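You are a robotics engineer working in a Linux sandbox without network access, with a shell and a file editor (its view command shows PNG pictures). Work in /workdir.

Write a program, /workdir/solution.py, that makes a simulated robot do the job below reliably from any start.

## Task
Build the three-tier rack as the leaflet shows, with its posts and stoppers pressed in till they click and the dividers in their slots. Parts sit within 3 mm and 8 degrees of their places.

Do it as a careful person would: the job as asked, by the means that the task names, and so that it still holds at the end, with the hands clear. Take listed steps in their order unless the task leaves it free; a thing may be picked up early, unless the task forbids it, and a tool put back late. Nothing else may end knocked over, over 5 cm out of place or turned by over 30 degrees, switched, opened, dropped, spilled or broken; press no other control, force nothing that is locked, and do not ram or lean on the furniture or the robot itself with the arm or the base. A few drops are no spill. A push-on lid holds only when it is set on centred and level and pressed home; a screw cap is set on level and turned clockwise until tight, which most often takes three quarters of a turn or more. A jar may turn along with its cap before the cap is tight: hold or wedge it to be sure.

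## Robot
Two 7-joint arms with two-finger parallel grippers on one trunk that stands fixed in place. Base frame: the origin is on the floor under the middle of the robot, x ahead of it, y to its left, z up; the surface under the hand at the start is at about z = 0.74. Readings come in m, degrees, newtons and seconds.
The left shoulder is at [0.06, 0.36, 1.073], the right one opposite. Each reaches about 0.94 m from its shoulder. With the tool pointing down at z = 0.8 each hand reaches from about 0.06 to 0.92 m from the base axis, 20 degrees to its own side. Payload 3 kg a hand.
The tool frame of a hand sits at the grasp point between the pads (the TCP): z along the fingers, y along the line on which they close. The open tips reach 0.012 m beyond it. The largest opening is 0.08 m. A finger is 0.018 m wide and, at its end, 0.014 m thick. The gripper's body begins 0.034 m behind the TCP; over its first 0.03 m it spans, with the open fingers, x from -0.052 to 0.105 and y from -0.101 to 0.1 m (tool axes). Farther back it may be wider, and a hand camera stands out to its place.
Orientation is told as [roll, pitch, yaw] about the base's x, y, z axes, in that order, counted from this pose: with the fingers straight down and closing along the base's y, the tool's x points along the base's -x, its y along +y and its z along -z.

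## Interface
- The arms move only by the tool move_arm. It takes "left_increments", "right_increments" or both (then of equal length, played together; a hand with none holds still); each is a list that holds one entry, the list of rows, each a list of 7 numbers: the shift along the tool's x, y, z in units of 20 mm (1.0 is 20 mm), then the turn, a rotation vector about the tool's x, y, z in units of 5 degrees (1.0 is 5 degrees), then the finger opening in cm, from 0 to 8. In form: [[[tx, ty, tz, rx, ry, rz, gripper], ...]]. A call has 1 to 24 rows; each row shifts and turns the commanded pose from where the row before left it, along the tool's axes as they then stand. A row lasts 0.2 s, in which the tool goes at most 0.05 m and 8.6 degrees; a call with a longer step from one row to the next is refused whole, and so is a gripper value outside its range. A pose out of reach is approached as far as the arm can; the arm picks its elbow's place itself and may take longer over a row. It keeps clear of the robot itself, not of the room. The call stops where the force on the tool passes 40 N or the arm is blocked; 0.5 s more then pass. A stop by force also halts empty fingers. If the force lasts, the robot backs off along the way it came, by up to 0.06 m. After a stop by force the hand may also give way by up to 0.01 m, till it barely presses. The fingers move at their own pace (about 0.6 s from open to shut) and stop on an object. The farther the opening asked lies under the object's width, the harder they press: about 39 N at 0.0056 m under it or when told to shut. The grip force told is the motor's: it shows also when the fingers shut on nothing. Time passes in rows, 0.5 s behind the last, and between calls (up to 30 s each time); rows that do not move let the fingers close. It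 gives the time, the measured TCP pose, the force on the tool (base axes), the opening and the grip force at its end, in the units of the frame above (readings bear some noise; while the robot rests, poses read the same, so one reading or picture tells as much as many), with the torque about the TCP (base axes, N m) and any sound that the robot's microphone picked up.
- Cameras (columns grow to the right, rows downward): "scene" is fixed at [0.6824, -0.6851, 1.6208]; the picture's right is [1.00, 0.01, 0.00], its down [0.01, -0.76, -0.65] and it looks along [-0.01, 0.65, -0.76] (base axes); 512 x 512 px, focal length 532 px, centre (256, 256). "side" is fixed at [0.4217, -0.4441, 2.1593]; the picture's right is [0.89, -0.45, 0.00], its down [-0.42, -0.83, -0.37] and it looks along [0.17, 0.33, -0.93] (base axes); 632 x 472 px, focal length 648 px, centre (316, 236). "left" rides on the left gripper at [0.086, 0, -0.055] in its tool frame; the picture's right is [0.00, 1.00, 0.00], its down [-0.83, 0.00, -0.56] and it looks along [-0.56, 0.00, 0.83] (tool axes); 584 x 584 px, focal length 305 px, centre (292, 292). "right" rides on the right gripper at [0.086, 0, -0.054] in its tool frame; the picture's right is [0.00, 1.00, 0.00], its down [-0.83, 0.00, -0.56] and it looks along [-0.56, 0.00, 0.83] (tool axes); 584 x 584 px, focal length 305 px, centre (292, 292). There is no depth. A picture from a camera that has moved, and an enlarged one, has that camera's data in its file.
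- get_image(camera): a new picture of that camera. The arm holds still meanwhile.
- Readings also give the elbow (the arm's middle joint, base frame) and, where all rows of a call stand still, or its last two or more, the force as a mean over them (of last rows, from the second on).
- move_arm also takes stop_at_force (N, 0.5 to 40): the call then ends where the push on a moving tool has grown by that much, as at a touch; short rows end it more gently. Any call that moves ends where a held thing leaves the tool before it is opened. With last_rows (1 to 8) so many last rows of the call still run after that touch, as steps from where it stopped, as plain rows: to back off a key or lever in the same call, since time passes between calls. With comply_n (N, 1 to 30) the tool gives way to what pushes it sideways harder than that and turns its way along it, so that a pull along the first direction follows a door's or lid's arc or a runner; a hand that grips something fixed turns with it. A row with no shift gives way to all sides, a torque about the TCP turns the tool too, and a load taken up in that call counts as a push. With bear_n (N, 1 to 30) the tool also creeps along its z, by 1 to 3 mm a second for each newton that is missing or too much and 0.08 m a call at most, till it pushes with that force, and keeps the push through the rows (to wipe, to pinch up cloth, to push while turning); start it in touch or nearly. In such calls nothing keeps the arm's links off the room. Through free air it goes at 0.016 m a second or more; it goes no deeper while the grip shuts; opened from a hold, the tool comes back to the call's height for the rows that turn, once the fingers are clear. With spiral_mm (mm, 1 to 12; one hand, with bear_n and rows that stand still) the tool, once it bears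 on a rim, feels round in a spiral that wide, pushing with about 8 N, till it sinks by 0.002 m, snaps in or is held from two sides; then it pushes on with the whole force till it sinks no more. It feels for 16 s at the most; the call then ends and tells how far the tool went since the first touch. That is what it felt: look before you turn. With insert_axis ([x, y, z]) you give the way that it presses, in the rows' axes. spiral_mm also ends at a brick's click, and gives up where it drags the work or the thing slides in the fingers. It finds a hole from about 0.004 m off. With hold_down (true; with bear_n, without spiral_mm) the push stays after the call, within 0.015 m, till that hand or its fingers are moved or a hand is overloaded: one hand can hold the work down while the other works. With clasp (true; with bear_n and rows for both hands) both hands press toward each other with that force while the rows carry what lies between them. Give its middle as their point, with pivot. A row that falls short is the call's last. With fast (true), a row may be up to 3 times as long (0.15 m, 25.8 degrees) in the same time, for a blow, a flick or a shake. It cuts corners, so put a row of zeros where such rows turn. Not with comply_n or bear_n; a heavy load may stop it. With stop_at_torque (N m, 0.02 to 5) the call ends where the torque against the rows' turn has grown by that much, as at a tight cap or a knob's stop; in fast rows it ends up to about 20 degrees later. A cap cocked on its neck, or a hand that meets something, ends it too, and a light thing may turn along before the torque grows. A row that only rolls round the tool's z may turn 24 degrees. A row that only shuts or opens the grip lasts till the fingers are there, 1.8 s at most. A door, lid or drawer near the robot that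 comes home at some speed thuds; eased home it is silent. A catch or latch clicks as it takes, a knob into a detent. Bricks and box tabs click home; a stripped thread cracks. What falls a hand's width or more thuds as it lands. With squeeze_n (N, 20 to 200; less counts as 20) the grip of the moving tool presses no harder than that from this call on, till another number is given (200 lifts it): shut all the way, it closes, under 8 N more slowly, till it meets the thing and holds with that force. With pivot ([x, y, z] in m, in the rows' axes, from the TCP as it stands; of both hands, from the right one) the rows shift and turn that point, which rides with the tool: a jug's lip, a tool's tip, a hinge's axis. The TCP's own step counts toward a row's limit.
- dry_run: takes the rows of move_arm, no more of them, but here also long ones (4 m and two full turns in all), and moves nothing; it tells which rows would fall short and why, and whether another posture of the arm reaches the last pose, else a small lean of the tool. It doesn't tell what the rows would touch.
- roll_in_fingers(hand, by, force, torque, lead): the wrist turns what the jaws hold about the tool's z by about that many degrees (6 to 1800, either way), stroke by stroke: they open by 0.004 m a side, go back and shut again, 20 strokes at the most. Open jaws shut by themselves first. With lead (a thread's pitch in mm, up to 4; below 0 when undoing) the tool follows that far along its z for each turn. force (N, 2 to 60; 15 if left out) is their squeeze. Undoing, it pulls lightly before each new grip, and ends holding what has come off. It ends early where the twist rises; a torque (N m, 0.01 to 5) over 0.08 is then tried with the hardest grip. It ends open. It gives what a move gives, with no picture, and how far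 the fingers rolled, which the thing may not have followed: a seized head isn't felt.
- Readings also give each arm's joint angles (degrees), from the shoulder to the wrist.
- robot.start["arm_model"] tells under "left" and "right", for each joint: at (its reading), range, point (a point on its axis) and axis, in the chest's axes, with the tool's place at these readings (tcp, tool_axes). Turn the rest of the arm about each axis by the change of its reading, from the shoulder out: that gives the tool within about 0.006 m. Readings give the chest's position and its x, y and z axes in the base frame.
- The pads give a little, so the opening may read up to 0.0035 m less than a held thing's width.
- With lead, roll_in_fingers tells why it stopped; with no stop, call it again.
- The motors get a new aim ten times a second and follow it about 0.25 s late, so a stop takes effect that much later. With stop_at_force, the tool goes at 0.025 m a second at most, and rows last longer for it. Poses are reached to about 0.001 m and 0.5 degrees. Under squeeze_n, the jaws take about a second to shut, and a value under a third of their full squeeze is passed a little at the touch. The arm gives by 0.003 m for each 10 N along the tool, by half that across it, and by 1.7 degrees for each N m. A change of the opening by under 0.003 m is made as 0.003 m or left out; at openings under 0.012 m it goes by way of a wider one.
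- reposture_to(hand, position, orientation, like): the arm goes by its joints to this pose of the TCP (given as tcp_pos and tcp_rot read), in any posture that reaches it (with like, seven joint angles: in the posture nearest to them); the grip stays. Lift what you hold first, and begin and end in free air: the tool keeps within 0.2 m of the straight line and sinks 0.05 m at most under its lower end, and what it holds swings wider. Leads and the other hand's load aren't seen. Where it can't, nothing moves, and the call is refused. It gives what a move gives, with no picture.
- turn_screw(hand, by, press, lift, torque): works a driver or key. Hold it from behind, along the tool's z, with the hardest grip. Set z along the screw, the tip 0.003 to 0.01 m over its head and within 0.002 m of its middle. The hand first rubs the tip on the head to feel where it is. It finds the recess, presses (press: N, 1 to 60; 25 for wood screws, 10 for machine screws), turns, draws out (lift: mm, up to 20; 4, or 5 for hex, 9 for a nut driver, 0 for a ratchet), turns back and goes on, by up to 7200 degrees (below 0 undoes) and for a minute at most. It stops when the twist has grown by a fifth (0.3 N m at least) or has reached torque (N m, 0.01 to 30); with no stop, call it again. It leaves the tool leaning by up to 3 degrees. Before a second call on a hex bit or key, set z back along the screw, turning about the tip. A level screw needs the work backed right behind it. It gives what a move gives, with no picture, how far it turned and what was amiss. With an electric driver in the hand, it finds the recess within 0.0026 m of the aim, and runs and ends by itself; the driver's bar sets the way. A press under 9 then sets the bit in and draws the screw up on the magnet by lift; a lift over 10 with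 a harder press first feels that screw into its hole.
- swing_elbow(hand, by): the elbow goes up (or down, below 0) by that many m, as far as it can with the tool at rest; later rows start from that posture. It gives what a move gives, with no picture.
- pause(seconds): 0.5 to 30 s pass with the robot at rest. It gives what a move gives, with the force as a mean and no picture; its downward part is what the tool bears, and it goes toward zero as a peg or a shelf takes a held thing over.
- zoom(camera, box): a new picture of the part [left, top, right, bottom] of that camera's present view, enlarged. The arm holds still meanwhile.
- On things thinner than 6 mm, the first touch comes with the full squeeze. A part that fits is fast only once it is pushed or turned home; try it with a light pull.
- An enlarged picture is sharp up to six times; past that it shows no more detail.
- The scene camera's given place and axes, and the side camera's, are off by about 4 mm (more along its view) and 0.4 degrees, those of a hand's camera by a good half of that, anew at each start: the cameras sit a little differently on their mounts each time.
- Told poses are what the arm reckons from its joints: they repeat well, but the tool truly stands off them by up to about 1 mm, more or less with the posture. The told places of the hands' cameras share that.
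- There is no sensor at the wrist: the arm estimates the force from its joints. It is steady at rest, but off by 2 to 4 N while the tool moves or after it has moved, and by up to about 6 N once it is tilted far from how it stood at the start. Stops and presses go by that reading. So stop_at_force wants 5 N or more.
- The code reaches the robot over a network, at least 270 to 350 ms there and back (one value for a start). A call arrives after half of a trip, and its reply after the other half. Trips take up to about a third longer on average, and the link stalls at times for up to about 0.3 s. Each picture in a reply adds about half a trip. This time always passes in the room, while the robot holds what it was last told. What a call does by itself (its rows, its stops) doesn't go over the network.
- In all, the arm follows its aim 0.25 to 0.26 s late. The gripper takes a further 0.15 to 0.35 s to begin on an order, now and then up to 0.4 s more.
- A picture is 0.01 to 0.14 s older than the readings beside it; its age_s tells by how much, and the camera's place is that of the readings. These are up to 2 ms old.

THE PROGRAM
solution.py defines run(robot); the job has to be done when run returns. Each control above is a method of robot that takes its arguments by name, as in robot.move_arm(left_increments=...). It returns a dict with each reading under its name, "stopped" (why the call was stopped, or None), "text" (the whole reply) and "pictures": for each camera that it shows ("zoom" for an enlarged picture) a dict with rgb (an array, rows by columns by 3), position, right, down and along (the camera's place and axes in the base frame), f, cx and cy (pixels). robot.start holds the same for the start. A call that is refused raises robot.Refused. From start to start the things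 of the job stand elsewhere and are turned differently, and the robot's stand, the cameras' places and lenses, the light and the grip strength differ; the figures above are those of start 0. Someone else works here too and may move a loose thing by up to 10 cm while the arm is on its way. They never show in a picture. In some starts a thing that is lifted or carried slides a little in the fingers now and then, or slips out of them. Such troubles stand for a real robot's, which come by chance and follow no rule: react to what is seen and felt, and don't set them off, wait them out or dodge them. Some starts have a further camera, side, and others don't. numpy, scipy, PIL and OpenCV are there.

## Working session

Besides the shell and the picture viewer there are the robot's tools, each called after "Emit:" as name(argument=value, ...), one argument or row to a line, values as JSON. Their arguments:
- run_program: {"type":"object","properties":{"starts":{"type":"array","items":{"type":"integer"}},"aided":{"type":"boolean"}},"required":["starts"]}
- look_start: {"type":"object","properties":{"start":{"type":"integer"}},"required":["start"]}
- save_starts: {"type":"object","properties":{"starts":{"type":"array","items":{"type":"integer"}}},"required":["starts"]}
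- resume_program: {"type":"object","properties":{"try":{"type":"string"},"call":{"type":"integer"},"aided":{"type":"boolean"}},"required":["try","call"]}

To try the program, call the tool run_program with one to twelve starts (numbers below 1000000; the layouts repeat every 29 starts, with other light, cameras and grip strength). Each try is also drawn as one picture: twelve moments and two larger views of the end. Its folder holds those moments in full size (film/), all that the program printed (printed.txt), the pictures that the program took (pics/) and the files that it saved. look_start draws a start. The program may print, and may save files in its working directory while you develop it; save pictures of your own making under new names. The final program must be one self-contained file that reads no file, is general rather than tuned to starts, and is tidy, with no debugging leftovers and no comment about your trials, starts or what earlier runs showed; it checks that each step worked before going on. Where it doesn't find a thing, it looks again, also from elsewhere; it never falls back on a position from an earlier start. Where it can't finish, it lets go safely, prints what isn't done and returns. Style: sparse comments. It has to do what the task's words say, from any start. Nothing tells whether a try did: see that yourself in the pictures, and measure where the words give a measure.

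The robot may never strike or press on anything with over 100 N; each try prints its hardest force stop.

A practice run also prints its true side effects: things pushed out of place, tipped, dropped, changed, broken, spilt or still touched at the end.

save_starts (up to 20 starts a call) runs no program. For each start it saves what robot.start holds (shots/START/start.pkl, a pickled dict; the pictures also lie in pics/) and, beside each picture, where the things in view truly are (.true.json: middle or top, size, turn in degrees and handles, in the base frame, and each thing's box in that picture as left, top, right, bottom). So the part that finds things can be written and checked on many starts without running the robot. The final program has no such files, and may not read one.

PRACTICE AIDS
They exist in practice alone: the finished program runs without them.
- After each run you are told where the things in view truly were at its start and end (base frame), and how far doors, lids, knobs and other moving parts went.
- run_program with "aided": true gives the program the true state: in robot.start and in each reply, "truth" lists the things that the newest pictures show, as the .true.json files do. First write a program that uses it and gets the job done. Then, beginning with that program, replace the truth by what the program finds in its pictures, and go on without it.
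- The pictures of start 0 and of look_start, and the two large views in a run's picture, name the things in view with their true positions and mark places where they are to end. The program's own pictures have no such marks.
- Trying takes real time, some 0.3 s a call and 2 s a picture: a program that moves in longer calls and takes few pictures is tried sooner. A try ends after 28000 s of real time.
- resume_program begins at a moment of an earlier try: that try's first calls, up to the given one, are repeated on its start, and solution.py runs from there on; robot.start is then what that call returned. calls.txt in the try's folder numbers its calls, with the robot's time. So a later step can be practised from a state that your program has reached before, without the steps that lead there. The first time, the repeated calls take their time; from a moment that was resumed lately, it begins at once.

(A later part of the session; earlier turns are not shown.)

View /workdir/runs/037_start177/v025_insp_post.jpg

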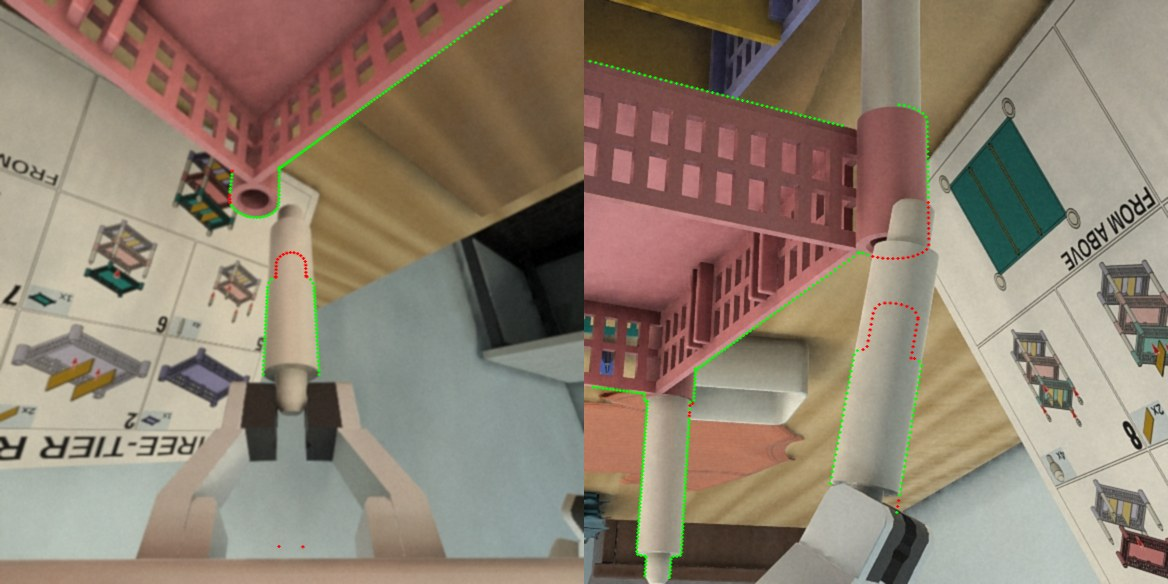

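```bash
cd /workdir; cat src/30_bench*
```

```text
CELL = 0.002
CORNER = np.array([0.34, -0.76])
CELLS = (400, 740)
FLOOR = CORNER + CELL * np.moveaxis(np.indices(CELLS), 0, -1)
FIXTURES = [block((-34, 285), (-390, 390), (-9, 0)), block((-21, 21), (-105, 105), (0, 15.5)),
            block((-21, 76), (178, 375), (0, 15.5)), block((-32, 106), (-366, -170), (0, 12.5))]
POST_HOLES = [(x, y) for x in (0.0, 0.055) for y in (0.199, 0.251, 0.303, 0.355)]
DIVIDER_HOLES = [(0.037, y) for y in (-0.190, -0.242, -0.294, -0.346)]
STOPPER_HOLES = [(0.0, y) for y in (-0.084, -0.028, 0.028, 0.084)]
COUNTS = {'tray': 3, 'post': 8, 'divider': 4, 'stopper': 4}
RADIUS = {'post': 0.009, 'stopper': 0.011}
SKINS = {kind: np.vstack([solid.cloud(0.0013) for solid in solids]) for kind, solids in SHAPES.items()}
LEAFLET = Solid([(up * 0.5 + back, across, up * 0.866) for up in (0, 0.297) for across in (-0.21, 0.21)
                 for back in (0, 0.004)])


def cell_of(points):
    index = np.rint((points[..., :2] - CORNER) / CELL).astype(int)
    return np.clip(index[..., 0], 0, CELLS[0] - 1), np.clip(index[..., 1], 0, CELLS[1] - 1)


def disc(radius):
    size = 2 * int(round(radius / CELL)) + 1
    return cv2.getStructuringElement(cv2.MORPH_ELLIPSE, (size, size))


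def chart(shots, colour, heights, hidden=()):
    """A map from above of where the colour shows at all of these heights."""
    total, count = np.zeros(CELLS), np.full(CELLS, 1e-3)
    for shot in shots:
        blind = shot.cover(shot.hands + [(thing.pose, thing.solids) for thing in hidden], 3)
        value, weight = 1.0, 1.0
        for height in heights:
            pixels, depth = shot.project(np.dstack([FLOOR, np.full(CELLS, height)]))
            pixels = np.clip(pixels, -10, 3000)
            value = np.minimum(value, sample(shot.likeness(colour), pixels))
            weight = weight * (shot.within(pixels) & (depth > 0.04) & (sample(blind, pixels) == 0))
        above = max(shot.pose[2, 3] - heights[0], 0.01)
        weight = weight * above / (above ** 2 + ((FLOOR - shot.pose[:2, 3]) ** 2).sum(-1))
        total += weight * value
        count += weight
    return (total / count).astype(np.float32)


def peaks(image, length, width, margin, turns, count, least):
    """The places (x, y, yaw) where a rectangle of this size stands out on a chart."""
    reach = int((np.hypot(length, width) / 2 + 2 * margin) / CELL) + 1
    x, y = (np.indices((2 * reach + 1,) * 2) - reach) * CELL
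    best, angle, shapes = np.full(CELLS, -1.0), np.zeros(CELLS, int), []
    for k in range(turns):
        cos, sin = np.cos(np.pi * k / turns), np.sin(np.pi * k / turns)
        gap = np.maximum(np.abs(x * cos + y * sin) - length / 2, np.abs(y * cos - x * sin) - width / 2)
        inside, ring = gap <= 1e-6, (gap > 0.4 * margin) & (gap <= 1.4 * margin)
        score = cv2.filter2D(image, -1, (inside / inside.sum() - ring / ring.sum()).astype(np.float32))
        angle[score > best], best = k, np.maximum(best, score)
        shapes.append(gap <= min(width / 2 + 0.006, 0.012) + 0.004)
    best = np.pad(best, reach, constant_values=-1)
    found = []
    while len(found) < count and best.max() > least:
        i, j = np.array(np.unravel_index(best.argmax(), best.shape)) - reach
        found.append((*FLOOR[i, j], 180 * angle[i, j] / turns))
        best[i:i + 2 * reach + 1, j:j + 2 * reach + 1][shapes[angle[i, j]]] = -1
    return found


def level_trays(shots, colour, height):
    image = cv2.morphologyEx(chart(shots, colour, (height + 0.005, height + 0.036)), cv2.MORPH_CLOSE, disc(0.006))
    return [Thing('tray', colour, flat(x, y, height, yaw))
            for x, y, yaw in peaks(image, 0.186, 0.126, 0.012, 45, 1, 0.25)]


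def centred(kind, colour, middle, turn):
    thing = Thing(kind, colour, pose(turn=turn))
    thing.pose[:3, 3] = middle - thing.middle
    return thing


def moved(thing, shift):
    return Thing(thing.kind, thing.colour, pose(shift) @ thing.pose)


def lying(kind, middle, bearing, tipped=90):
    """A post or stopper on its side, with its lower peg pointing to the bearing."""
    return centred(kind, 'white', middle, spin(UP * bearing * DEG) @ spin([0, -tipped * DEG, 0]))


def readings(kind, colour, clump):
    """The ways in which a part could lie to make up a clump of points."""
    middle = (clump.min(0) + clump.max(0) + 2 * clump.mean(0)) / 4
    long = np.linalg.svd(clump - middle, full_matrices=False)[2][0]
    if kind == 'stopper':
        return [lying(kind, middle, bearing) for bearing in range(0, 360, 45)] + [lying(kind, middle, 0, 0)]
    if kind == 'post':
        low = clump[clump[:, 2] < clump[:, 2].min() + 2 * RADIUS[kind]]
        level = heading(np.linalg.svd((low - low.mean(0))[:, :2], full_matrices=False)[2][0])
        return ([lying(kind, middle, heading(-axis), np.arccos(axis[2]) / DEG) for axis in (long, -long, UP)]
                + [lying(kind, low.mean(0), level + turn) for turn in (0, 180)])
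    upright = flat(0, 0, 0, heading(long))[:3, :3]
    return [centred(kind, colour, middle, upright @ spin([tipped * DEG, 0, 0]))
            for tipped in ((0,) if kind == 'tray' else (0, 90))]


def shadowed(shots, scene, thing):
    """A tray or a divider, moved till its silhouettes cover the most of its colour and the least of any other."""
    half = np.array([0.098, 0.068, 0.02] if thing.kind == 'tray' else [0.06, 0.002, 0.02])
    corners = np.array(list(itertools.product((-1, 1), repeat=3))) * half
    first, second = np.array([(k, k | bit) for k in range(8) for bit in (1, 2, 4) if not k & bit]).T
    known, views = [(part.pose, part.solids) for part in scene if part.colour == thing.colour], []
    for shot in shots:
        pixel, depth = shot.project(thing.middle)
        if shot.within(pixel) and 0.1 < depth < 0.5:
            blind = shot.cover(shot.hands + known, 2)
            shown = cv2.morphologyEx(shot.likeness(thing.colour), cv2.MORPH_CLOSE, np.ones((7, 7), np.uint8))
            views.append((shot, np.cumsum(((2 * shown - 1) * (1 - blind))[::5], axis=1) * depth ** 2))
    random, mean, scatter = np.random.default_rng(0), np.zeros(6), np.diag(spread(15, 25) ** 2)
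    for _ in range(25):
        twists = random.multivariate_normal(mean, scatter, 200)
        points = corners @ (spin(twists[:, 3:]) @ thing.pose[:3, :3]).transpose(0, 2, 1) + twists[:, None, :3]
        score = np.zeros(len(twists))
        for shot, sums in views[-6:]:
            x, y = np.moveaxis(shot.project(points + thing.middle)[0][:, :, None], -1, 0)
            rows = np.arange(len(sums))
            part = (5 * rows + 0.5 - y[:, first]) / (y[:, second] - y[:, first] + 1e-9)
            cuts, inside = x[:, first] + part * (x[:, second] - x[:, first]), np.abs(part - 0.5) <= 0.5
            left, right = (np.clip(ends, 0, sums.shape[1] - 1).astype(int) for ends in (
                np.where(inside, cuts, np.inf).min(1), np.where(inside, cuts, -np.inf).max(1)))
            score += ((sums[rows, right] - sums[rows, left]) * inside.any(1)).sum(1)
        best = twists[np.argsort(-score)[:25]]
        mean, scatter = best.mean(0), 0.3 * scatter + 0.7 * (best - mean).T @ (best - mean) / len(best)
    turn = spin(mean[3:]) @ thing.pose[:3, :3]
    return centred(thing.kind, thing.colour, thing.middle + mean[:3], turn if turn[2, 2] > 0 else turn * (-1, 1, -1))


def levelled(divider, floor):
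    """A fallen divider laid flat, if it is nearly so and the floor under it is even."""
    under = floor[cell_of(apply(divider.pose, divider.solids[0].cloud(0.006)))]
    if between(divider.pose[:3, 1] * np.sign(divider.pose[2, 1]), UP) > 10 or np.ptp(under) > MM:
        return divider
    long = square(divider.pose[:3, 0], UP)
    middle = np.append(divider.middle[:2], under.max() + 1.9 * MM)
    return centred('divider', 'yellow', middle, np.column_stack([long, UP, np.cross(long, UP)]))


def resting(thing, shift=8.0, rise=0.3, tilt=0.05):
    """How a thing that stands or lies somewhere may differ from its supposed pose."""
    if thing.kind not in RADIUS:
        return Loose([thing], pose(thing.middle), spread((shift, shift, rise), (tilt, tilt, shift)))
    if thing.upright:
        return Loose([thing], pose(thing.pose[:3, 3]), spread((shift, shift, rise), (tilt, tilt, 0)))
    frame = flat(*thing.middle, heading(thing.pose[:3, 2]))
    return Loose([thing], frame, spread((shift, shift, rise), (0, 10 * tilt, 4 * shift)))


class Bench:
    """What is known of the things on the table."""

    def __init__(self):
        self.things = []
        self.kit = self.leaflet = None
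        self.bare = np.zeros(CELLS, np.uint8)
        self.doubts = []

    @property
    def scene(self):
        return self.things + [thing for thing in (self.kit, self.leaflet) if thing]

    def loose(self, *kinds):
        return [thing for thing in self.things if thing.kind in kinds and thing.tray is None]

    def tray(self, colour):
        return next((thing for thing in self.things if thing.kind == 'tray' and thing.colour == colour), None)

    def load(self, tray):
        return [thing for thing in self.things if thing.tray is tray]

    def from_rack(self, thing):
        x, y, _ = np.abs(apply(inverse(self.tray(TRAYS[0]).pose), thing.middle))
        return np.linalg.norm(np.maximum(np.subtract((x, y), SOCKETS[-1]), 0))

    def in_front(self, point):
        """Whether no holder stands between a point and the table's near edge."""
        return apply(inverse(self.kit.pose), point)[0] < 0.115

    def heights(self, things):
        top = np.full(CELLS, TABLE, np.float32)
        if self.leaflet:
            back, across = np.moveaxis((FLOOR - self.leaflet.pose[:2, 3]) @ self.leaflet.pose[:2, :2], -1, 0)
            top += np.clip(1.75 * back, 0, 0.265) * (np.abs(across) < 0.215)
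        things, parts = things + [self.kit] * bool(self.kit), np.zeros_like(top)
        tilted = [thing for thing in things if thing.kind != 'stopper' and np.abs(thing.pose[2, :3]).max() < 0.995]
        for thing in tilted:
            skin = apply(thing.pose, SKINS[thing.kind])
            np.maximum.at(top, cell_of(skin), skin[:, 2])
        pieces = [apply(thing.pose, solid.points) for thing in things if thing not in tilted for solid in thing.solids]
        for corners in sorted(pieces, key=lambda corners: corners[:, 2].max()):
            outline = cv2.convexHull(np.rint((corners[:, 1::-1] - CORNER[::-1]) / CELL * 8).astype(np.int32))
            cv2.fillConvexPoly(parts, outline, float(corners[:, 2].max()), shift=3)
        return np.maximum(top, parts)

    def ground(self, x, y):
        if self.kit is None:
            return BOARD
        local = apply(inverse(self.kit.pose), (x, y, BOARD))[:2]
        return max([TABLE] + [BOARD + solid.points[:, 2].max() for solid in FIXTURES
                              if (np.abs(local - solid.middle[:2]) < np.ptp(solid.points, axis=0)[:2] / 2).all()])

    def margin(self, stopper):
        """How far a stopper's centre of mass is from the nearest edge over which it could drop."""
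        centre = apply(stopper.pose, 0.0205 * UP)
        lower = self.heights([]) < centre[2] - RADIUS['stopper'] - 6 * MM
        lower |= (self.bare == 0) & (FLOOR[..., 0] < self.kit.pose[0, 3])
        return np.linalg.norm(FLOOR[lower] - centre[:2], axis=1).min()

    def best_of(self, shots, guesses, instead=None, **freedom):
        """Fits each guess and gives the best with its score."""
        results, scene = [], [thing for thing in self.scene if thing is not instead]
        for thing in guesses:
            near = sorted((shot for shot in shots if len(shot.outline(thing, scene + [thing])[0]) > 8),
                          key=lambda shot: np.linalg.norm(shot.pose[:3, 3] - thing.middle))[:5]
            seen, share = fit(near, scene + [thing], [resting(thing, **freedom)], (9, 5, 3, 2))[thing]
            results.append((thing, share * seen / (seen + 8)))
        return max(results, key=lambda result: result[1])

    def admit(self, shots, guesses, least, **freedom):
        thing, score = self.best_of(shots, guesses, **freedom)
        if score > least and not self.taken(*thing.middle[:2], thing.kind) and not self.buried(thing, []):
            self.things.append(thing)

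    def buried(self, thing, others):
        return thing.middle[2] < cv2.erode(self.heights(others), disc(0.004))[cell_of(thing.middle)] - 4 * MM

    def confirm(self, shots, thing):
        """Corrects the pose of a loose thing. Tells whether it is still there, or too hidden to say otherwise."""
        guesses, freedom = [Thing(thing.kind, thing.colour, thing.pose)], {}
        if thing.kind in RADIUS and not thing.upright:
            bearings = heading(-thing.pose[:3, 2]) + np.arange(0, 360, 60 if thing.kind == 'stopper' else 180)
            guesses += [lying(thing.kind, thing.middle, bearing, tipped) for bearing in bearings
                        for tipped in ((90, 73) if thing.kind == 'stopper' else (90,))]
            freedom = dict(rise=1, tilt=0.2)
        found, score = self.best_of(shots, guesses, thing, **freedom)
        note(f'   confirm {thing} {score:.2f} moved', mm(found.middle - thing.middle), 'lean', round(lean(found.pose)), 'turn', round(wrap(heading(found.pose[:3, 1]) - heading(thing.pose[:3, 1])), 1))  #D
        if score > 0.45:
            self.move(thing, found.pose)
        return score > 0.45 or sum(len(shot.outline(thing, self.scene)[0]) for shot in shots) < 30

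    def stack(self, thing):
        """A thing with all that it carries."""
        return [thing] + [upper for part in self.load(thing) for upper in self.stack(part)]

    def move(self, thing, frame):
        motion = frame @ inverse(thing.pose)
        for part in self.stack(thing):
            moved = motion @ part.pose
            part.pose = pose(moved[:3, 3], Rotation.from_matrix(moved[:3, :3]).as_matrix())

    def missing(self, kind):
        return COUNTS[kind] - sum(thing.kind == kind for thing in self.things)

    def find_trays(self, shots, least=0.5):
        for colour in TRAYS:
            if self.tray(colour) is None:
                for guess in level_trays(shots, colour, BOARD):
                    self.admit(shots, [guess], least)

    def top_tier(self):
        return [part for part in self.stack(self.tray(TRAYS[0])) if part.kind == 'tray'][-1]

    def find_rack(self, shots):
        """Follows the rack, by its top tier, to where it stands now."""
        base, tier = self.tray(TRAYS[0]), self.top_tier()
        former = tier.pose
        for guess in level_trays(shots, tier.colour, former[2, 3]):
            yaw = heading(former[:3, 0])
            frame = flat(*guess.pose[:3, 3], yaw + wrap(heading(guess.pose[:3, 0]) - yaw, 180))
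            self.move(base, frame @ inverse(former) @ base.pose)
            group = Loose(self.stack(base), frame, spread((8, 8, 0), (0, 0, 8)))
            seen, share = fit(shots, self.scene, [group], (9, 5, 3, 2))[tier]
            if seen < 100 or share < 0.45:
                self.move(base, former @ inverse(tier.pose) @ base.pose)
        note('   rack moved', twist(inverse(former) @ tier.pose))  #D

    def free_holes(self, kind):
        """The poses in which a part of this kind could stand in its holder."""
        level = 0.0 if kind == 'divider' else HOLDER - PEG - BOARD
        holes = {'post': POST_HOLES, 'divider': DIVIDER_HOLES, 'stopper': STOPPER_HOLES}.get(kind, [])
        return [frame for frame in (self.kit.pose @ flat(x, y, level) for x, y in holes)
                if not self.taken(*frame[:2, 3], kind)]

    def find_standing(self, shots):
        if self.missing('divider'):
            image = chart(shots, 'yellow', (HOLDER + 0.005, BOARD + 0.037))
            for x, y, yaw in peaks(image, 0.115, 0.003, 0.008, 60, 6, 0.25):
                if self.missing('divider') and not self.taken(x, y, 'divider'):
                    self.admit(shots, [Thing('divider', 'yellow', flat(x, y, BOARD, yaw))], 0.4)
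        if self.missing('post'):
            image = chart(shots, 'white', (0.79, 0.805, 0.82, 0.835))
            for x, y, _ in peaks(image, 0.01, 0.01, 0.01, 1, 14, 0.25):
                if self.missing('post') and not self.taken(x, y, 'post'):
                    self.admit(shots, [Thing('post', 'white', flat(x, y, HOLDER - PEG))], 0.45)

    def taken(self, x, y, kind):
        return any(np.linalg.norm(thing.middle[:2] - (x, y)) < 0.014 for thing in self.loose(kind))

    def find_kit(self):
        """Places the board, the holders and the strip by the posts and dividers that stand in them."""
        seen = [np.array([thing.middle[:2] for thing in self.loose(kind)]) for kind in ('post', 'divider')]
        if not all(len(points) for points in seen):
            return
        holes, points = np.array(POST_HOLES + DIVIDER_HOLES), np.vstack(seen)
        best = None
        for a, b in itertools.product(POST_HOLES, DIVIDER_HOLES):
            yaw = heading(seen[0][0] - seen[1][0]) - heading(np.subtract(a, b))
            turn = spin(UP * yaw * DEG)[:2, :2]
            shift = seen[0][0] - turn @ a
            gaps = np.linalg.norm((holes @ turn.T + shift)[:, None] - points, axis=2).min(0)
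            misfit = np.minimum(gaps, 0.02).sum()
            if best is None or misfit < best[0]:
                best = misfit, flat(*shift, BOARD, yaw)
        self.kit = Thing('tray', 'wood', best[1])
        self.kit.solids = FIXTURES

    def find_leaflet(self, shots):
        image = cv2.morphologyEx(chart(shots, 'white', (TABLE,), self.things), cv2.MORPH_CLOSE, disc(0.03))
        image[np.abs(FLOOR[..., 1] - self.kit.pose[1, 3]) > 0.38] = 0
        image[FLOOR[..., 0] < self.kit.pose[0, 3] + 0.25] = 0
        for x, y, yaw in sorted(peaks(image, 0.42, 0.04, 0.015, 60, 3, 0.1)):
            leaflet = Thing('tray', 'white', flat(x, y, TABLE, wrap(yaw - 90, 180)) @ pose((-0.022, 0, 0)))
            leaflet.solids = [LEAFLET]
            if fit(shots, self.scene + [leaflet], [resting(leaflet, 10)], (25, 12, 6, 3))[leaflet][1] > 0.2:
                self.leaflet = leaflet
                return

    def find_table(self, shots):
        seen = (chart(shots, 'wood', (TABLE,), self.things) > 0.5) | (np.abs(self.heights([]) - BOARD) < MM)
        self.bare = cv2.morphologyEx(seen.astype(np.uint8), cv2.MORPH_CLOSE, disc(0.02))

    def find_stoppers(self, shots):
        if not self.missing('stopper'):
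            return
        hidden = [thing for thing in self.scene if thing is not self.kit]
        image = np.max([chart(shots, 'white', (z,), hidden) for z in (0.752, 0.761, 0.773)], axis=0)
        local = (FLOOR - self.kit.pose[:2, 3]) @ self.kit.pose[:2, :2]
        near = (np.abs(local[..., 0] - 0.16) < 0.27) & (np.abs(local[..., 1]) < 0.45)
        spots = [(x, y) for x, y, _ in peaks(image, 0.016, 0.016, 0.012, 1, 30, 0.2) if near[cell_of(np.array([x, y]))]]
        for x, y in spots[:self.missing('stopper') + 3] * 2:
            if self.missing('stopper') and not self.taken(x, y, 'stopper'):
                levels = {self.ground(x + a, y + b) for a, b in itertools.product((-0.008, 0.008), repeat=2)}
                guesses = [lying('stopper', (x, y, level + RADIUS['stopper']), bearing)
                           for level in levels for bearing in range(0, 360, 60)]
                guesses += [Thing('stopper', 'white', hole) for hole in self.free_holes('stopper')
                            if np.linalg.norm(hole[:2, 3] - (x, y)) < 0.02]
                self.admit(shots, guesses, 0.5, rise=3, tilt=1)
        self.doubts += [spot for spot in spots if not self.taken(*spot, 'stopper')][:3]

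    def clumps(self, shots, colour):
        """Clumps of points close above the known surfaces that show this colour from all sides, the largest first."""
        top, floor = self.heights(self.things), FLOOR[::2, ::2]
        ceiling = cv2.dilate(top, np.ones((81, 81), np.uint8))[::2, ::2, None] + 0.05
        levels = np.arange(TABLE + CELL, ceiling.max(), 2 * CELL)
        local = (floor - self.kit.pose[:2, 3]) @ self.kit.pose[:2, :2]
        near = (np.abs(local[..., 0] - 0.13) < 0.27) & (np.abs(local[..., 1]) < 0.62)
        grid = near[..., None] & (levels > top[::2, ::2, None]) & (levels < ceiling)
        cells = np.argwhere(grid)
        points = np.column_stack([floor[cells[:, 0], cells[:, 1]], levels[cells[:, 2]]])
        votes = np.zeros((len(points), 5))
        for shot in shots:
            pixels, depth = shot.project(points)
            seen = np.flatnonzero(shot.within(pixels) & (depth > 0.05))
            column, row = pixels[seen].astype(int).T
            sight = points[seen] - shot.pose[:3, 3]
            counts = np.linalg.norm(sight, axis=1) < shot.free_range(self.scene, colour)[row // 3, column // 3]
            alike = cv2.dilate(shot.likeness(colour), np.ones((3, 3), np.uint8))[row, column] > 0.4
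            votes[seen] += counts[:, None] * np.column_stack([~alike, alike, alike[:, None] * unit(sight)])
            keep = votes[:, 0] <= len(shots) / 4
            cells, points, votes = cells[keep], points[keep], votes[keep]
        keep = (votes[:, 1] > 3.5 * votes[:, 0]) & (np.linalg.norm(votes[:, 2:], axis=1) < 0.98 * votes[:, 1])
        grid[:] = False
        grid[tuple(cells[keep].T)] = True
        labels = ndimage.label(ndimage.binary_dilation(grid))[0][tuple(cells[keep].T)]
        sizes = np.bincount(labels, minlength=1)
        return [points[keep][labels == k] for k in np.argsort(-sizes) if sizes[k] > 12]

    def find_missing(self, shots, spot):
        """Takes in new pictures of a spot, round which other things may have been knocked about too."""
        for thing in self.loose(*COUNTS):
            if np.linalg.norm(thing.middle[:2] - spot) < 0.15:
                if self.load(thing):
                    self.find_rack(shots[-3:])
                elif not self.confirm(shots[-3:], thing) and thing.kind != 'tray':
                    self.things.remove(thing)
        self.doubts = []
        self.find_trays(shots)
        self.find_strays(shots)
        self.find_stoppers(shots)

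    def find_strays(self, shots):
        """Looks for the missing parts in any place and attitude."""
        wanted = [('tray', colour) for colour in TRAYS if self.tray(colour) is None]
        wanted += [(kind, colour) for kind, colour in (('divider', 'yellow'), ('post', 'white'), ('stopper', 'white'))
                   if self.missing(kind)]
        for kind, colour in wanted:
            results = []
            for clump in self.clumps(shots, colour)[:1 if kind == 'tray' else 5]:
                guesses = readings(kind, colour, clump)
                guesses += [shadowed(shots, self.scene, guess) for guess in guesses if kind not in RADIUS]
                thing, _ = self.best_of(shots, guesses, rise=6, tilt=5)
                results.append(self.best_of(shots, [thing], rise=6, tilt=5))
                if kind == 'stopper' and thing.upright:
                    # On its head it looks the same but for the peg.
                    flipped = self.best_of(shots, [lying(kind, thing.middle, 0, 180)], rise=6, tilt=1)
                    results[-1] = flipped if flipped[1] > results[-1][1] - 0.08 else results[-1]
                note('   stray', kind, len(clump), clump.mean(0), mm(np.ptp(clump, axis=0)), f'{results[-1][1]:.2f}', thing.middle, 'lean', round(lean(thing.pose)))  #D
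            floor = cv2.erode(self.heights(self.things), disc(0.004))
            for thing, score in sorted(results, key=lambda result: -result[1]):
                if thing.upright and any(part.tray and part.kind == kind
                                         and np.linalg.norm(part.middle - thing.middle) < 0.03 for part in self.things):
                    continue
                if score < 0.5 or self.buried(thing, self.things):
                    self.doubts.append(thing.middle[:2])
                elif self.missing(kind) and not self.taken(*thing.middle[:2], kind):
                    self.things.append(levelled(thing, floor) if kind == 'divider' else thing)
```

```bash
cd /workdir; grep -v '^      t' runs/037_start177/log.txt | cut -c1-170 | sed -n '208,262p'; ls runs/037_start177/*.pkl | xargs -n1 basename | tr '\n' ' '; ls runs/037_start177/pics | wc -l
```

```text
   inspect [('white post', 109, 0.79), ('pink tray', 257, 0.14)] held [-1.4, -0.0, 1.1, -0.2, 1.3, 0.0] tier [-3.7, -2.6, -0.0, -0.0, -0.0, 2.1] drift [0.1, 0.4, -0.9, -0
   picture v034_insp_post
   rack moved [18.4, -9.9, -0.0, -0.0, -0.0, -3.9]
TROUBLE the pink tray is not where it was 
STEP post pink [ 0.8389 -0.1479  0.8807]
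   aim (0.8338 -0.1429 0.9423 135.6 -0.0 67.9) 1.7
   watch 165 cost 5.06 (0.8374 0.1248 1.0570 -90.0 0.0 -36.0)
   inspect [('white post', 101, 0.79), ('pink tray', 273, 0.97)] held [-3.2, -0.3, 0.5, 0.4, 1.6, -0.1] tier [1.0, 0.2, 0.0, -0.0, 0.0, -0.1] drift [0.3, 0.6, -0.0, -0.2,
   picture v035_insp_post
   inspect [('white post', 107, 0.8), ('pink tray', 287, 0.96)] held [0.5, -0.1, 0.8, 0.3, -0.0, -0.2] tier [0.6, -0.1, -0.0, -0.0, 0.0, 0.0] drift [-0.1, 0.6, -0.0, -0.2
   picture v036_insp_post
   down to 1.2 mm, aside [0.5, -0.5]
   pressed to -0.1 mm, clicked True
STEP tray lavender [ 0.7243 -0.1829  0.8547]
TROUBLE a tray has gone out of sight 
STEP tray lavender [ 0.7243 -0.1829  0.8547]
TROUBLE a tray has gone out of sight 
STEP tray lavender [ 0.7243 -0.1829  0.8547]
TROUBLE a tray has gone out of sight 
   picture v037_review
   confirm lavender tray 0.50 moved [5.8, -15.5, -0.3] lean 0 turn -15.4
   confirm teal tray 0.28 moved [-5.0, -0.7, -0.3] lean 0 turn 2.1
   confirm yellow divider 0.90 moved [0.0, -0.2, 0.3] lean 0 turn 0.1
   confirm yellow divider 0.90 moved [-0.2, 0.1, 0.7] lean 0 turn 0.1
   confirm white post 0.91 moved [-0.1, -0.1, 0.1] lean 0 turn -0.0
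   confirm white post 0.91 moved [-0.2, -0.3, 0.0] lean 0 turn 0.0
   confirm white stopper 0.16 moved [-9.2, -1.3, 2.2] lean 76 turn 57.3
   confirm white stopper 0.88 moved [-0.5, -0.7, 1.3] lean 91 turn 0.2
   confirm white stopper 0.82 moved [-0.7, -0.4, 1.4] lean 88 turn -1.3
   confirm white stopper 0.88 moved [-0.0, -0.1, 0.5] lean 89 turn -0.9
search [ 0.7737 -0.3913] {'tray': 1, 'post': 0, 'divider': 0, 'stopper': 1}
   stray stopper 551 [ 0.7419 -0.3163  0.9241] [20.0, 44.0, 96.0] 0.30 [ 0.7385 -0.3063  0.9137] lean 88
   stray stopper 498 [ 0.6259 -0.2863  0.7731] [48.0, 48.0, 80.0] 0.29 [ 0.6189 -0.2858  0.7667] lean 118
   stray stopper 281 [ 0.5756 -0.3279  0.8552] [80.0, 40.0, 124.0] 0.16 [ 0.5696 -0.3317  0.856 ] lean 104
   stray stopper 250 [ 0.8318 -0.5745  0.8336] [48.0, 52.0, 16.0] 0.14 [ 0.8283 -0.5736  0.8344] lean 14
   stray stopper 194 [ 0.5363 -0.2949  0.8325] [64.0, 32.0, 96.0] 0.10 [ 0.5341 -0.2913  0.8358] lean 66
   picture v038_search
   found teal tray [ 0.769  -0.4327  0.7691] lean 0
   found white stopper [ 0.6257 -0.2851  0.7603] lean 86
STEP tray lavender [ 0.7301 -0.1984  0.8544]
TROUBLE a tray has gone out of sight 
STEP tray lavender [ 0.7301 -0.1984  0.8544]
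TROUBLE a tray has gone out of sight 
STEP tray lavender [ 0.7301 -0.1984  0.8544]
TROUBLE a tray has gone out of sight 
   picture v039_review
   confirm lavender tray 0.67 moved [-0.3, -1.0, 0.1] lean 0 turn -0.8
   confirm yellow divider 0.91 moved [-0.3, 0.1, 0.2] lean 0 turn -0.1
   confirm yellow divider 0.89 moved [-0.0, -0.1, 0.3] lean 0 turn -0.0
   confirm white post 0.88 moved [-0.1, -0.0, 0.0] lean 0 turn -0.0
   confirm white post 0.91 moved [0.0, 0.1, -0.1] lean 0 turn -0.0
   confirm white stopper 0.90 moved [-0.3, 0.0, 0.3] lean 88 turn -0.7
   confirm white stopper 0.84 moved [-0.1, -0.1, -0.1] lean 90 turn 0.1
   confirm white stopper 0.88 moved [-0.1, 0.0, -0.1] lean 88 turn 0.5
   confirm teal tray 0.76 moved [0.2, -0.1, -0.6] lean 0 turn -0.0
insp002.pkl insp005.pkl insp011.pkl insp013.pkl insp015.pkl insp017.pkl insp019.pkl insp023.pkl insp025.pkl insp026.pkl insp027.pkl insp028.pkl insp029.pkl insp034.pkl insp035.pkl insp036.pkl job0044.pkl job0093.pkl job0143.pkl job0271.pkl job0323.pkl job0371.pkl job0414.pkl job0459.pkl job0540.pkl job0825.pkl search029_1.pkl search037_1.pkl trouble0588.pkl trouble0595.pkl trouble0625.pkl trouble0640.pkl trouble0782.pkl trouble0825.pkl trouble0827.pkl trouble0883.pkl trouble0919.pkl 202
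```

```bash
cd /workdir; grep -v '^      t' runs/037_start178/log.txt | cut -c1-190 | grep -n '' | sed -n '/slipped/,$p' | head -n 90; ls runs/037_start178/*.pkl | xargs -n1 basename | grep -v insp| tr '\n' ' '
```

```text
49:TROUBLE the yellow divider slipped out 
50:search [ 0.6796 -0.1566] {'tray': 0, 'post': 0, 'divider': 1, 'stopper': 0}
51:   confirm lavender tray 0.93 moved [0.1, -0.0, 0.1] lean 0 turn 0.0
52:   confirm yellow divider 0.95 moved [-0.1, -0.0, -0.2] lean 0 turn 0.0
53:   confirm white stopper 0.00 moved [0.0, 0.0, 0.0] lean 90 turn 0.0
54:   confirm white stopper 0.93 moved [0.0, -0.9, -0.4] lean 91 turn 0.1
55:   stray divider 2380 [ 0.6659 -0.2073  0.7689] [112.0, 104.0, 60.0] 0.92 [ 0.6671 -0.2084  0.7606] lean 82
56:   stray stopper 307 [ 0.6029 -0.2078  0.7648] [32.0, 24.0, 44.0] 0.92 [ 0.5994 -0.206   0.76  ] lean 89
57:   stray stopper 61 [ 0.7759 -0.1028  0.8306] [8.0, 84.0, 16.0] 0.12 [ 0.786  -0.1055  0.8341] lean 78
58:   stray stopper 57 [0.7501 0.0458 0.788 ] [96.0, 28.0, 16.0] 0.19 [0.7548 0.0432 0.7733] lean 42
59:   stray stopper 53 [ 0.8028 -0.1267  0.7889] [24.0, 84.0, 44.0] 0.55 [ 0.8059 -0.1479  0.7821] lean 13
60:   stray stopper 46 [ 0.5259 -0.1647  0.7997] [16.0, 16.0, 24.0] 0.22 [ 0.5153 -0.1612  0.7822] lean 2
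61:   picture v011_search
62:   found yellow divider [ 0.6671 -0.2084  0.7606] lean 82
63:   found white stopper [ 0.5994 -0.206   0.76  ] lean 89
64:site 0.34 [] 0.34 [ 0.7349 -0.0496]
65:STEP divider lavender [ 0.7354 -0.0806  0.753 ]
66:pick yellow divider at [ 0.6671 -0.2084  0.7606] right cost 2.92 (0.6439 -0.2253 0.7739 40.1 -8.5 6.7)
67:   confirm yellow divider 0.95 moved [-0.2, 0.4, -0.2] lean 82 turn 0.1
68:   picture v012_at_divider
69:   grip (0.6437 -0.2246 0.7753 40.1 -8.5 -5.4) 0.050 cost 4.91
70:   handover 68 3.37 ('(0.5800 0.0000 1.0000 90.0 -45.0 0.0)', '(0.6013 0.0419 0.9957 -106.7 -43.8 -33.7)', [-1.9, -0.0, 35.3, -176.7, -0.0, 34.3])
71:   pass 1.0 [0.6, -0.1, 0.6, 0.2, -0.5, -0.2]
72:   picture v013_pass
73:   aim (0.7208 -0.0812 0.7854 1.0 0.1 -22.0) 0.7
74:   watch 56 cost 2.26 (0.7354 -0.2791 0.9244 90.0 0.0 -36.0)
75:   inspect [('yellow divider', 249, 0.96), ('lavender tray', 561, 0.89)] held [-0.6, 0.0, 0.1, -0.0, -0.0, 0.0] tier [-0.0, -0.3, -0.0, -0.0, 0.0, -0.0] drift [0.0, 0.3, -0.7, 0.1, 0.0, 0.0]
76:   picture v014_insp_divider
77:   down to 0.4 mm, aside [-0.2, -0.5]
78:   seated yellow divider 175 0.99 [0.5, 0.1, 0.2, 0.3, -0.0, 0.0]
79:   picture v015_done_divider
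80:STEP divider lavender [ 0.7347 -0.0186  0.7529]
81:pick yellow divider at [ 0.6188 -0.2938  0.769 ] right cost 0.40 (0.6188 -0.2938 0.7810 0.6 0.0 -0.0)
82:   confirm yellow divider 0.93 moved [-0.7, 0.4, 0.1] lean 0 turn 0.0
83:   picture v016_at_divider
84:   grip (0.6182 -0.2934 0.7811 0.6 0.0 -0.0) 0.020 cost 0.42
85:   aim (0.7344 -0.0186 0.7852 0.9 -0.0 0.0) 0.4
86:   watch 164 cost 2.25 (0.7334 0.1791 0.9237 -90.0 0.0 -36.0)
87:   inspect [('yellow divider', 176, 0.98), ('lavender tray', 594, 0.96)] held [-0.7, -0.0, -0.1, -0.0, 0.2, 0.0] tier [0.2, 0.6, -0.0, -0.0, 0.0, 0.1] drift [-0.2, 0.4, -0.3, 0.0, 0.1, -0.0]
88:   picture v017_insp_divider
89:   down to 0.4 mm, aside [0.3, 0.1]
90:   seated yellow divider 163 0.98 [-0.1, 0.2, 0.3, -0.0, -0.0, 0.2]
91:   picture v018_done_divider
92:   picture v019_review
93:   confirm lavender tray 0.90 moved [0.3, -0.6, 0.4] lean 0 turn 0.0
94:   confirm pink tray 0.86 moved [-0.3, -0.3, 0.4] lean 0 turn -0.0
95:   confirm teal tray 0.91 moved [0.0, 0.2, -0.1] lean 0 turn -0.0
96:   confirm yellow divider 0.81 moved [0.1, 0.1, -0.1] lean 0 turn 0.0
97:   confirm yellow divider 0.86 moved [-0.3, 0.3, -0.1] lean 0 turn -0.1
98:   confirm white post 0.82 moved [-0.2, -0.4, 0.3] lean 0 turn 0.0
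99:   confirm white post 0.86 moved [0.1, -0.3, 0.4] lean 0 turn -0.0
100:   confirm white post 0.95 moved [-0.1, -0.2, 0.1] lean 0 turn -0.0
101:   confirm white post 0.94 moved [-0.0, -0.4, 0.7] lean 0 turn 0.0
102:   confirm white post 0.83 moved [-0.1, -0.3, 0.2] lean 0 turn 0.0
103:   confirm white post 0.89 moved [-0.1, -0.1, 0.2] lean 0 turn -0.0
104:   confirm white post 0.85 moved [-0.2, -0.2, 0.3] lean 0 turn -0.0
105:   confirm white post 0.89 moved [-0.1, -0.4, 0.2] lean 0 turn 0.0
106:   confirm white stopper 0.85 moved [-1.1, -3.9, 0.2] lean 88 turn -0.5
107:   confirm white stopper 0.86 moved [0.2, -0.1, 0.2] lean 90 turn -0.3
108:   confirm white stopper 0.90 moved [0.3, 0.0, 0.3] lean 91 turn -0.1
109:   confirm white stopper 0.90 moved [-0.1, -0.1, -0.0] lean 89 turn 0.6
110:STEP post lavender [ 0.8056 -0.1478  0.7754]
111:pick white post at [0.5777 0.1468 0.7967] right cost 5.61 (0.5777 0.1468 0.8202 45.0 0.0 -12.0)
112:   confirm white post 0.90 moved [-0.8, -0.0, 0.0] lean 0 turn -0.0
113:   picture v020_at_post
114:   grip (0.5769 0.1468 0.8202 45.0 0.0 -12.0) 0.032 cost 0.63
115:   aim (0.8053 -0.1481 0.8445 46.0 0.0 -12.0) 0.1
116:TROUBLE the white post slipped out 
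117:search [ 0.7473 -0.0729] {'tray': 0, 'post': 1, 'divider': 0, 'stopper': 0}
118:   rack moved [-4.6, -7.8, -0.0, -0.0, -0.1, -2.2]
119:   stray post 1582 [ 0.7526 -0.0667  0.779 ] [136.0, 140.0, 88.0] 0.90 [ 0.7569 -0.0634  0.7618] lean 90
120:   stray post 682 [0.8867 0.2109 0.8436] [80.0, 80.0, 80.0] 0.31 [0.8902 0.2189 0.837 ] lean 115
121:   stray post 57 [0.7238 0.0401 0.7913] [120.0, 24.0, 28.0] 0.14 [0.715  0.0415 0.7862] lean 90
122:   stray post 40 [ 0.8509 -0.2551  0.7985] [24.0, 32.0, 32.0] 0.05 [ 0.8459 -0.2529  0.7894] lean 146
123:   stray post 35 [ 0.7488 -0.0339  0.8102] [84.0, 4.0, 8.0] 0.31 [ 0.7408 -0.0386  0.8308] lean 90
124:   picture v021_search
125:   found white post [ 0.7569 -0.0634  0.7618] lean 90
126:   picture v022_review
127:   confirm lavender tray 0.91 moved [0.1, -0.5, -0.1] lean 0 turn -0.0
128:   confirm pink tray 0.84 moved [-0.1, 0.0, 0.0] lean 0 turn -0.0
129:   confirm teal tray 0.92 moved [-0.3, -0.1, 0.0] lean 0 turn 0.0
130:   confirm yellow divider 0.84 moved [-0.1, -0.2, 0.1] lean 0 turn 0.0
131:   confirm yellow divider 0.89 moved [-0.0, -0.2, 0.1] lean 0 turn 0.0
132:   confirm white post 0.85 moved [0.1, 0.2, 0.0] lean 0 turn 0.0
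133:   confirm white post 0.88 moved [-0.1, 0.1, 0.1] lean 0 turn -0.0
134:   confirm white post 0.94 moved [0.1, 0.0, -0.0] lean 0 turn -0.0
135:   confirm white post 0.93 moved [-0.0, 0.1, 0.1] lean 0 turn 0.0
136:   confirm white post 0.83 moved [-0.0, 0.1, 0.1] lean 0 turn 0.0
137:   confirm white post 0.90 moved [-0.0, 0.2, -0.0] lean 0 turn -0.0
138:   confirm white post 0.89 moved [-0.0, 0.1, 0.0] lean 0 turn 0.0
job0045.pkl job0360.pkl job0404.pkl job0576.pkl job0623.pkl job0667.pkl job0703.pkl job0744.pkl job0836.pkl job0874.pkl job0924.pkl search010_1.pkl search020_1.pkl trouble0254.pkl trouble0469.pkl trouble0924.pkl trouble0932.pkl trouble0977.pkl trouble1034.pkl 
```

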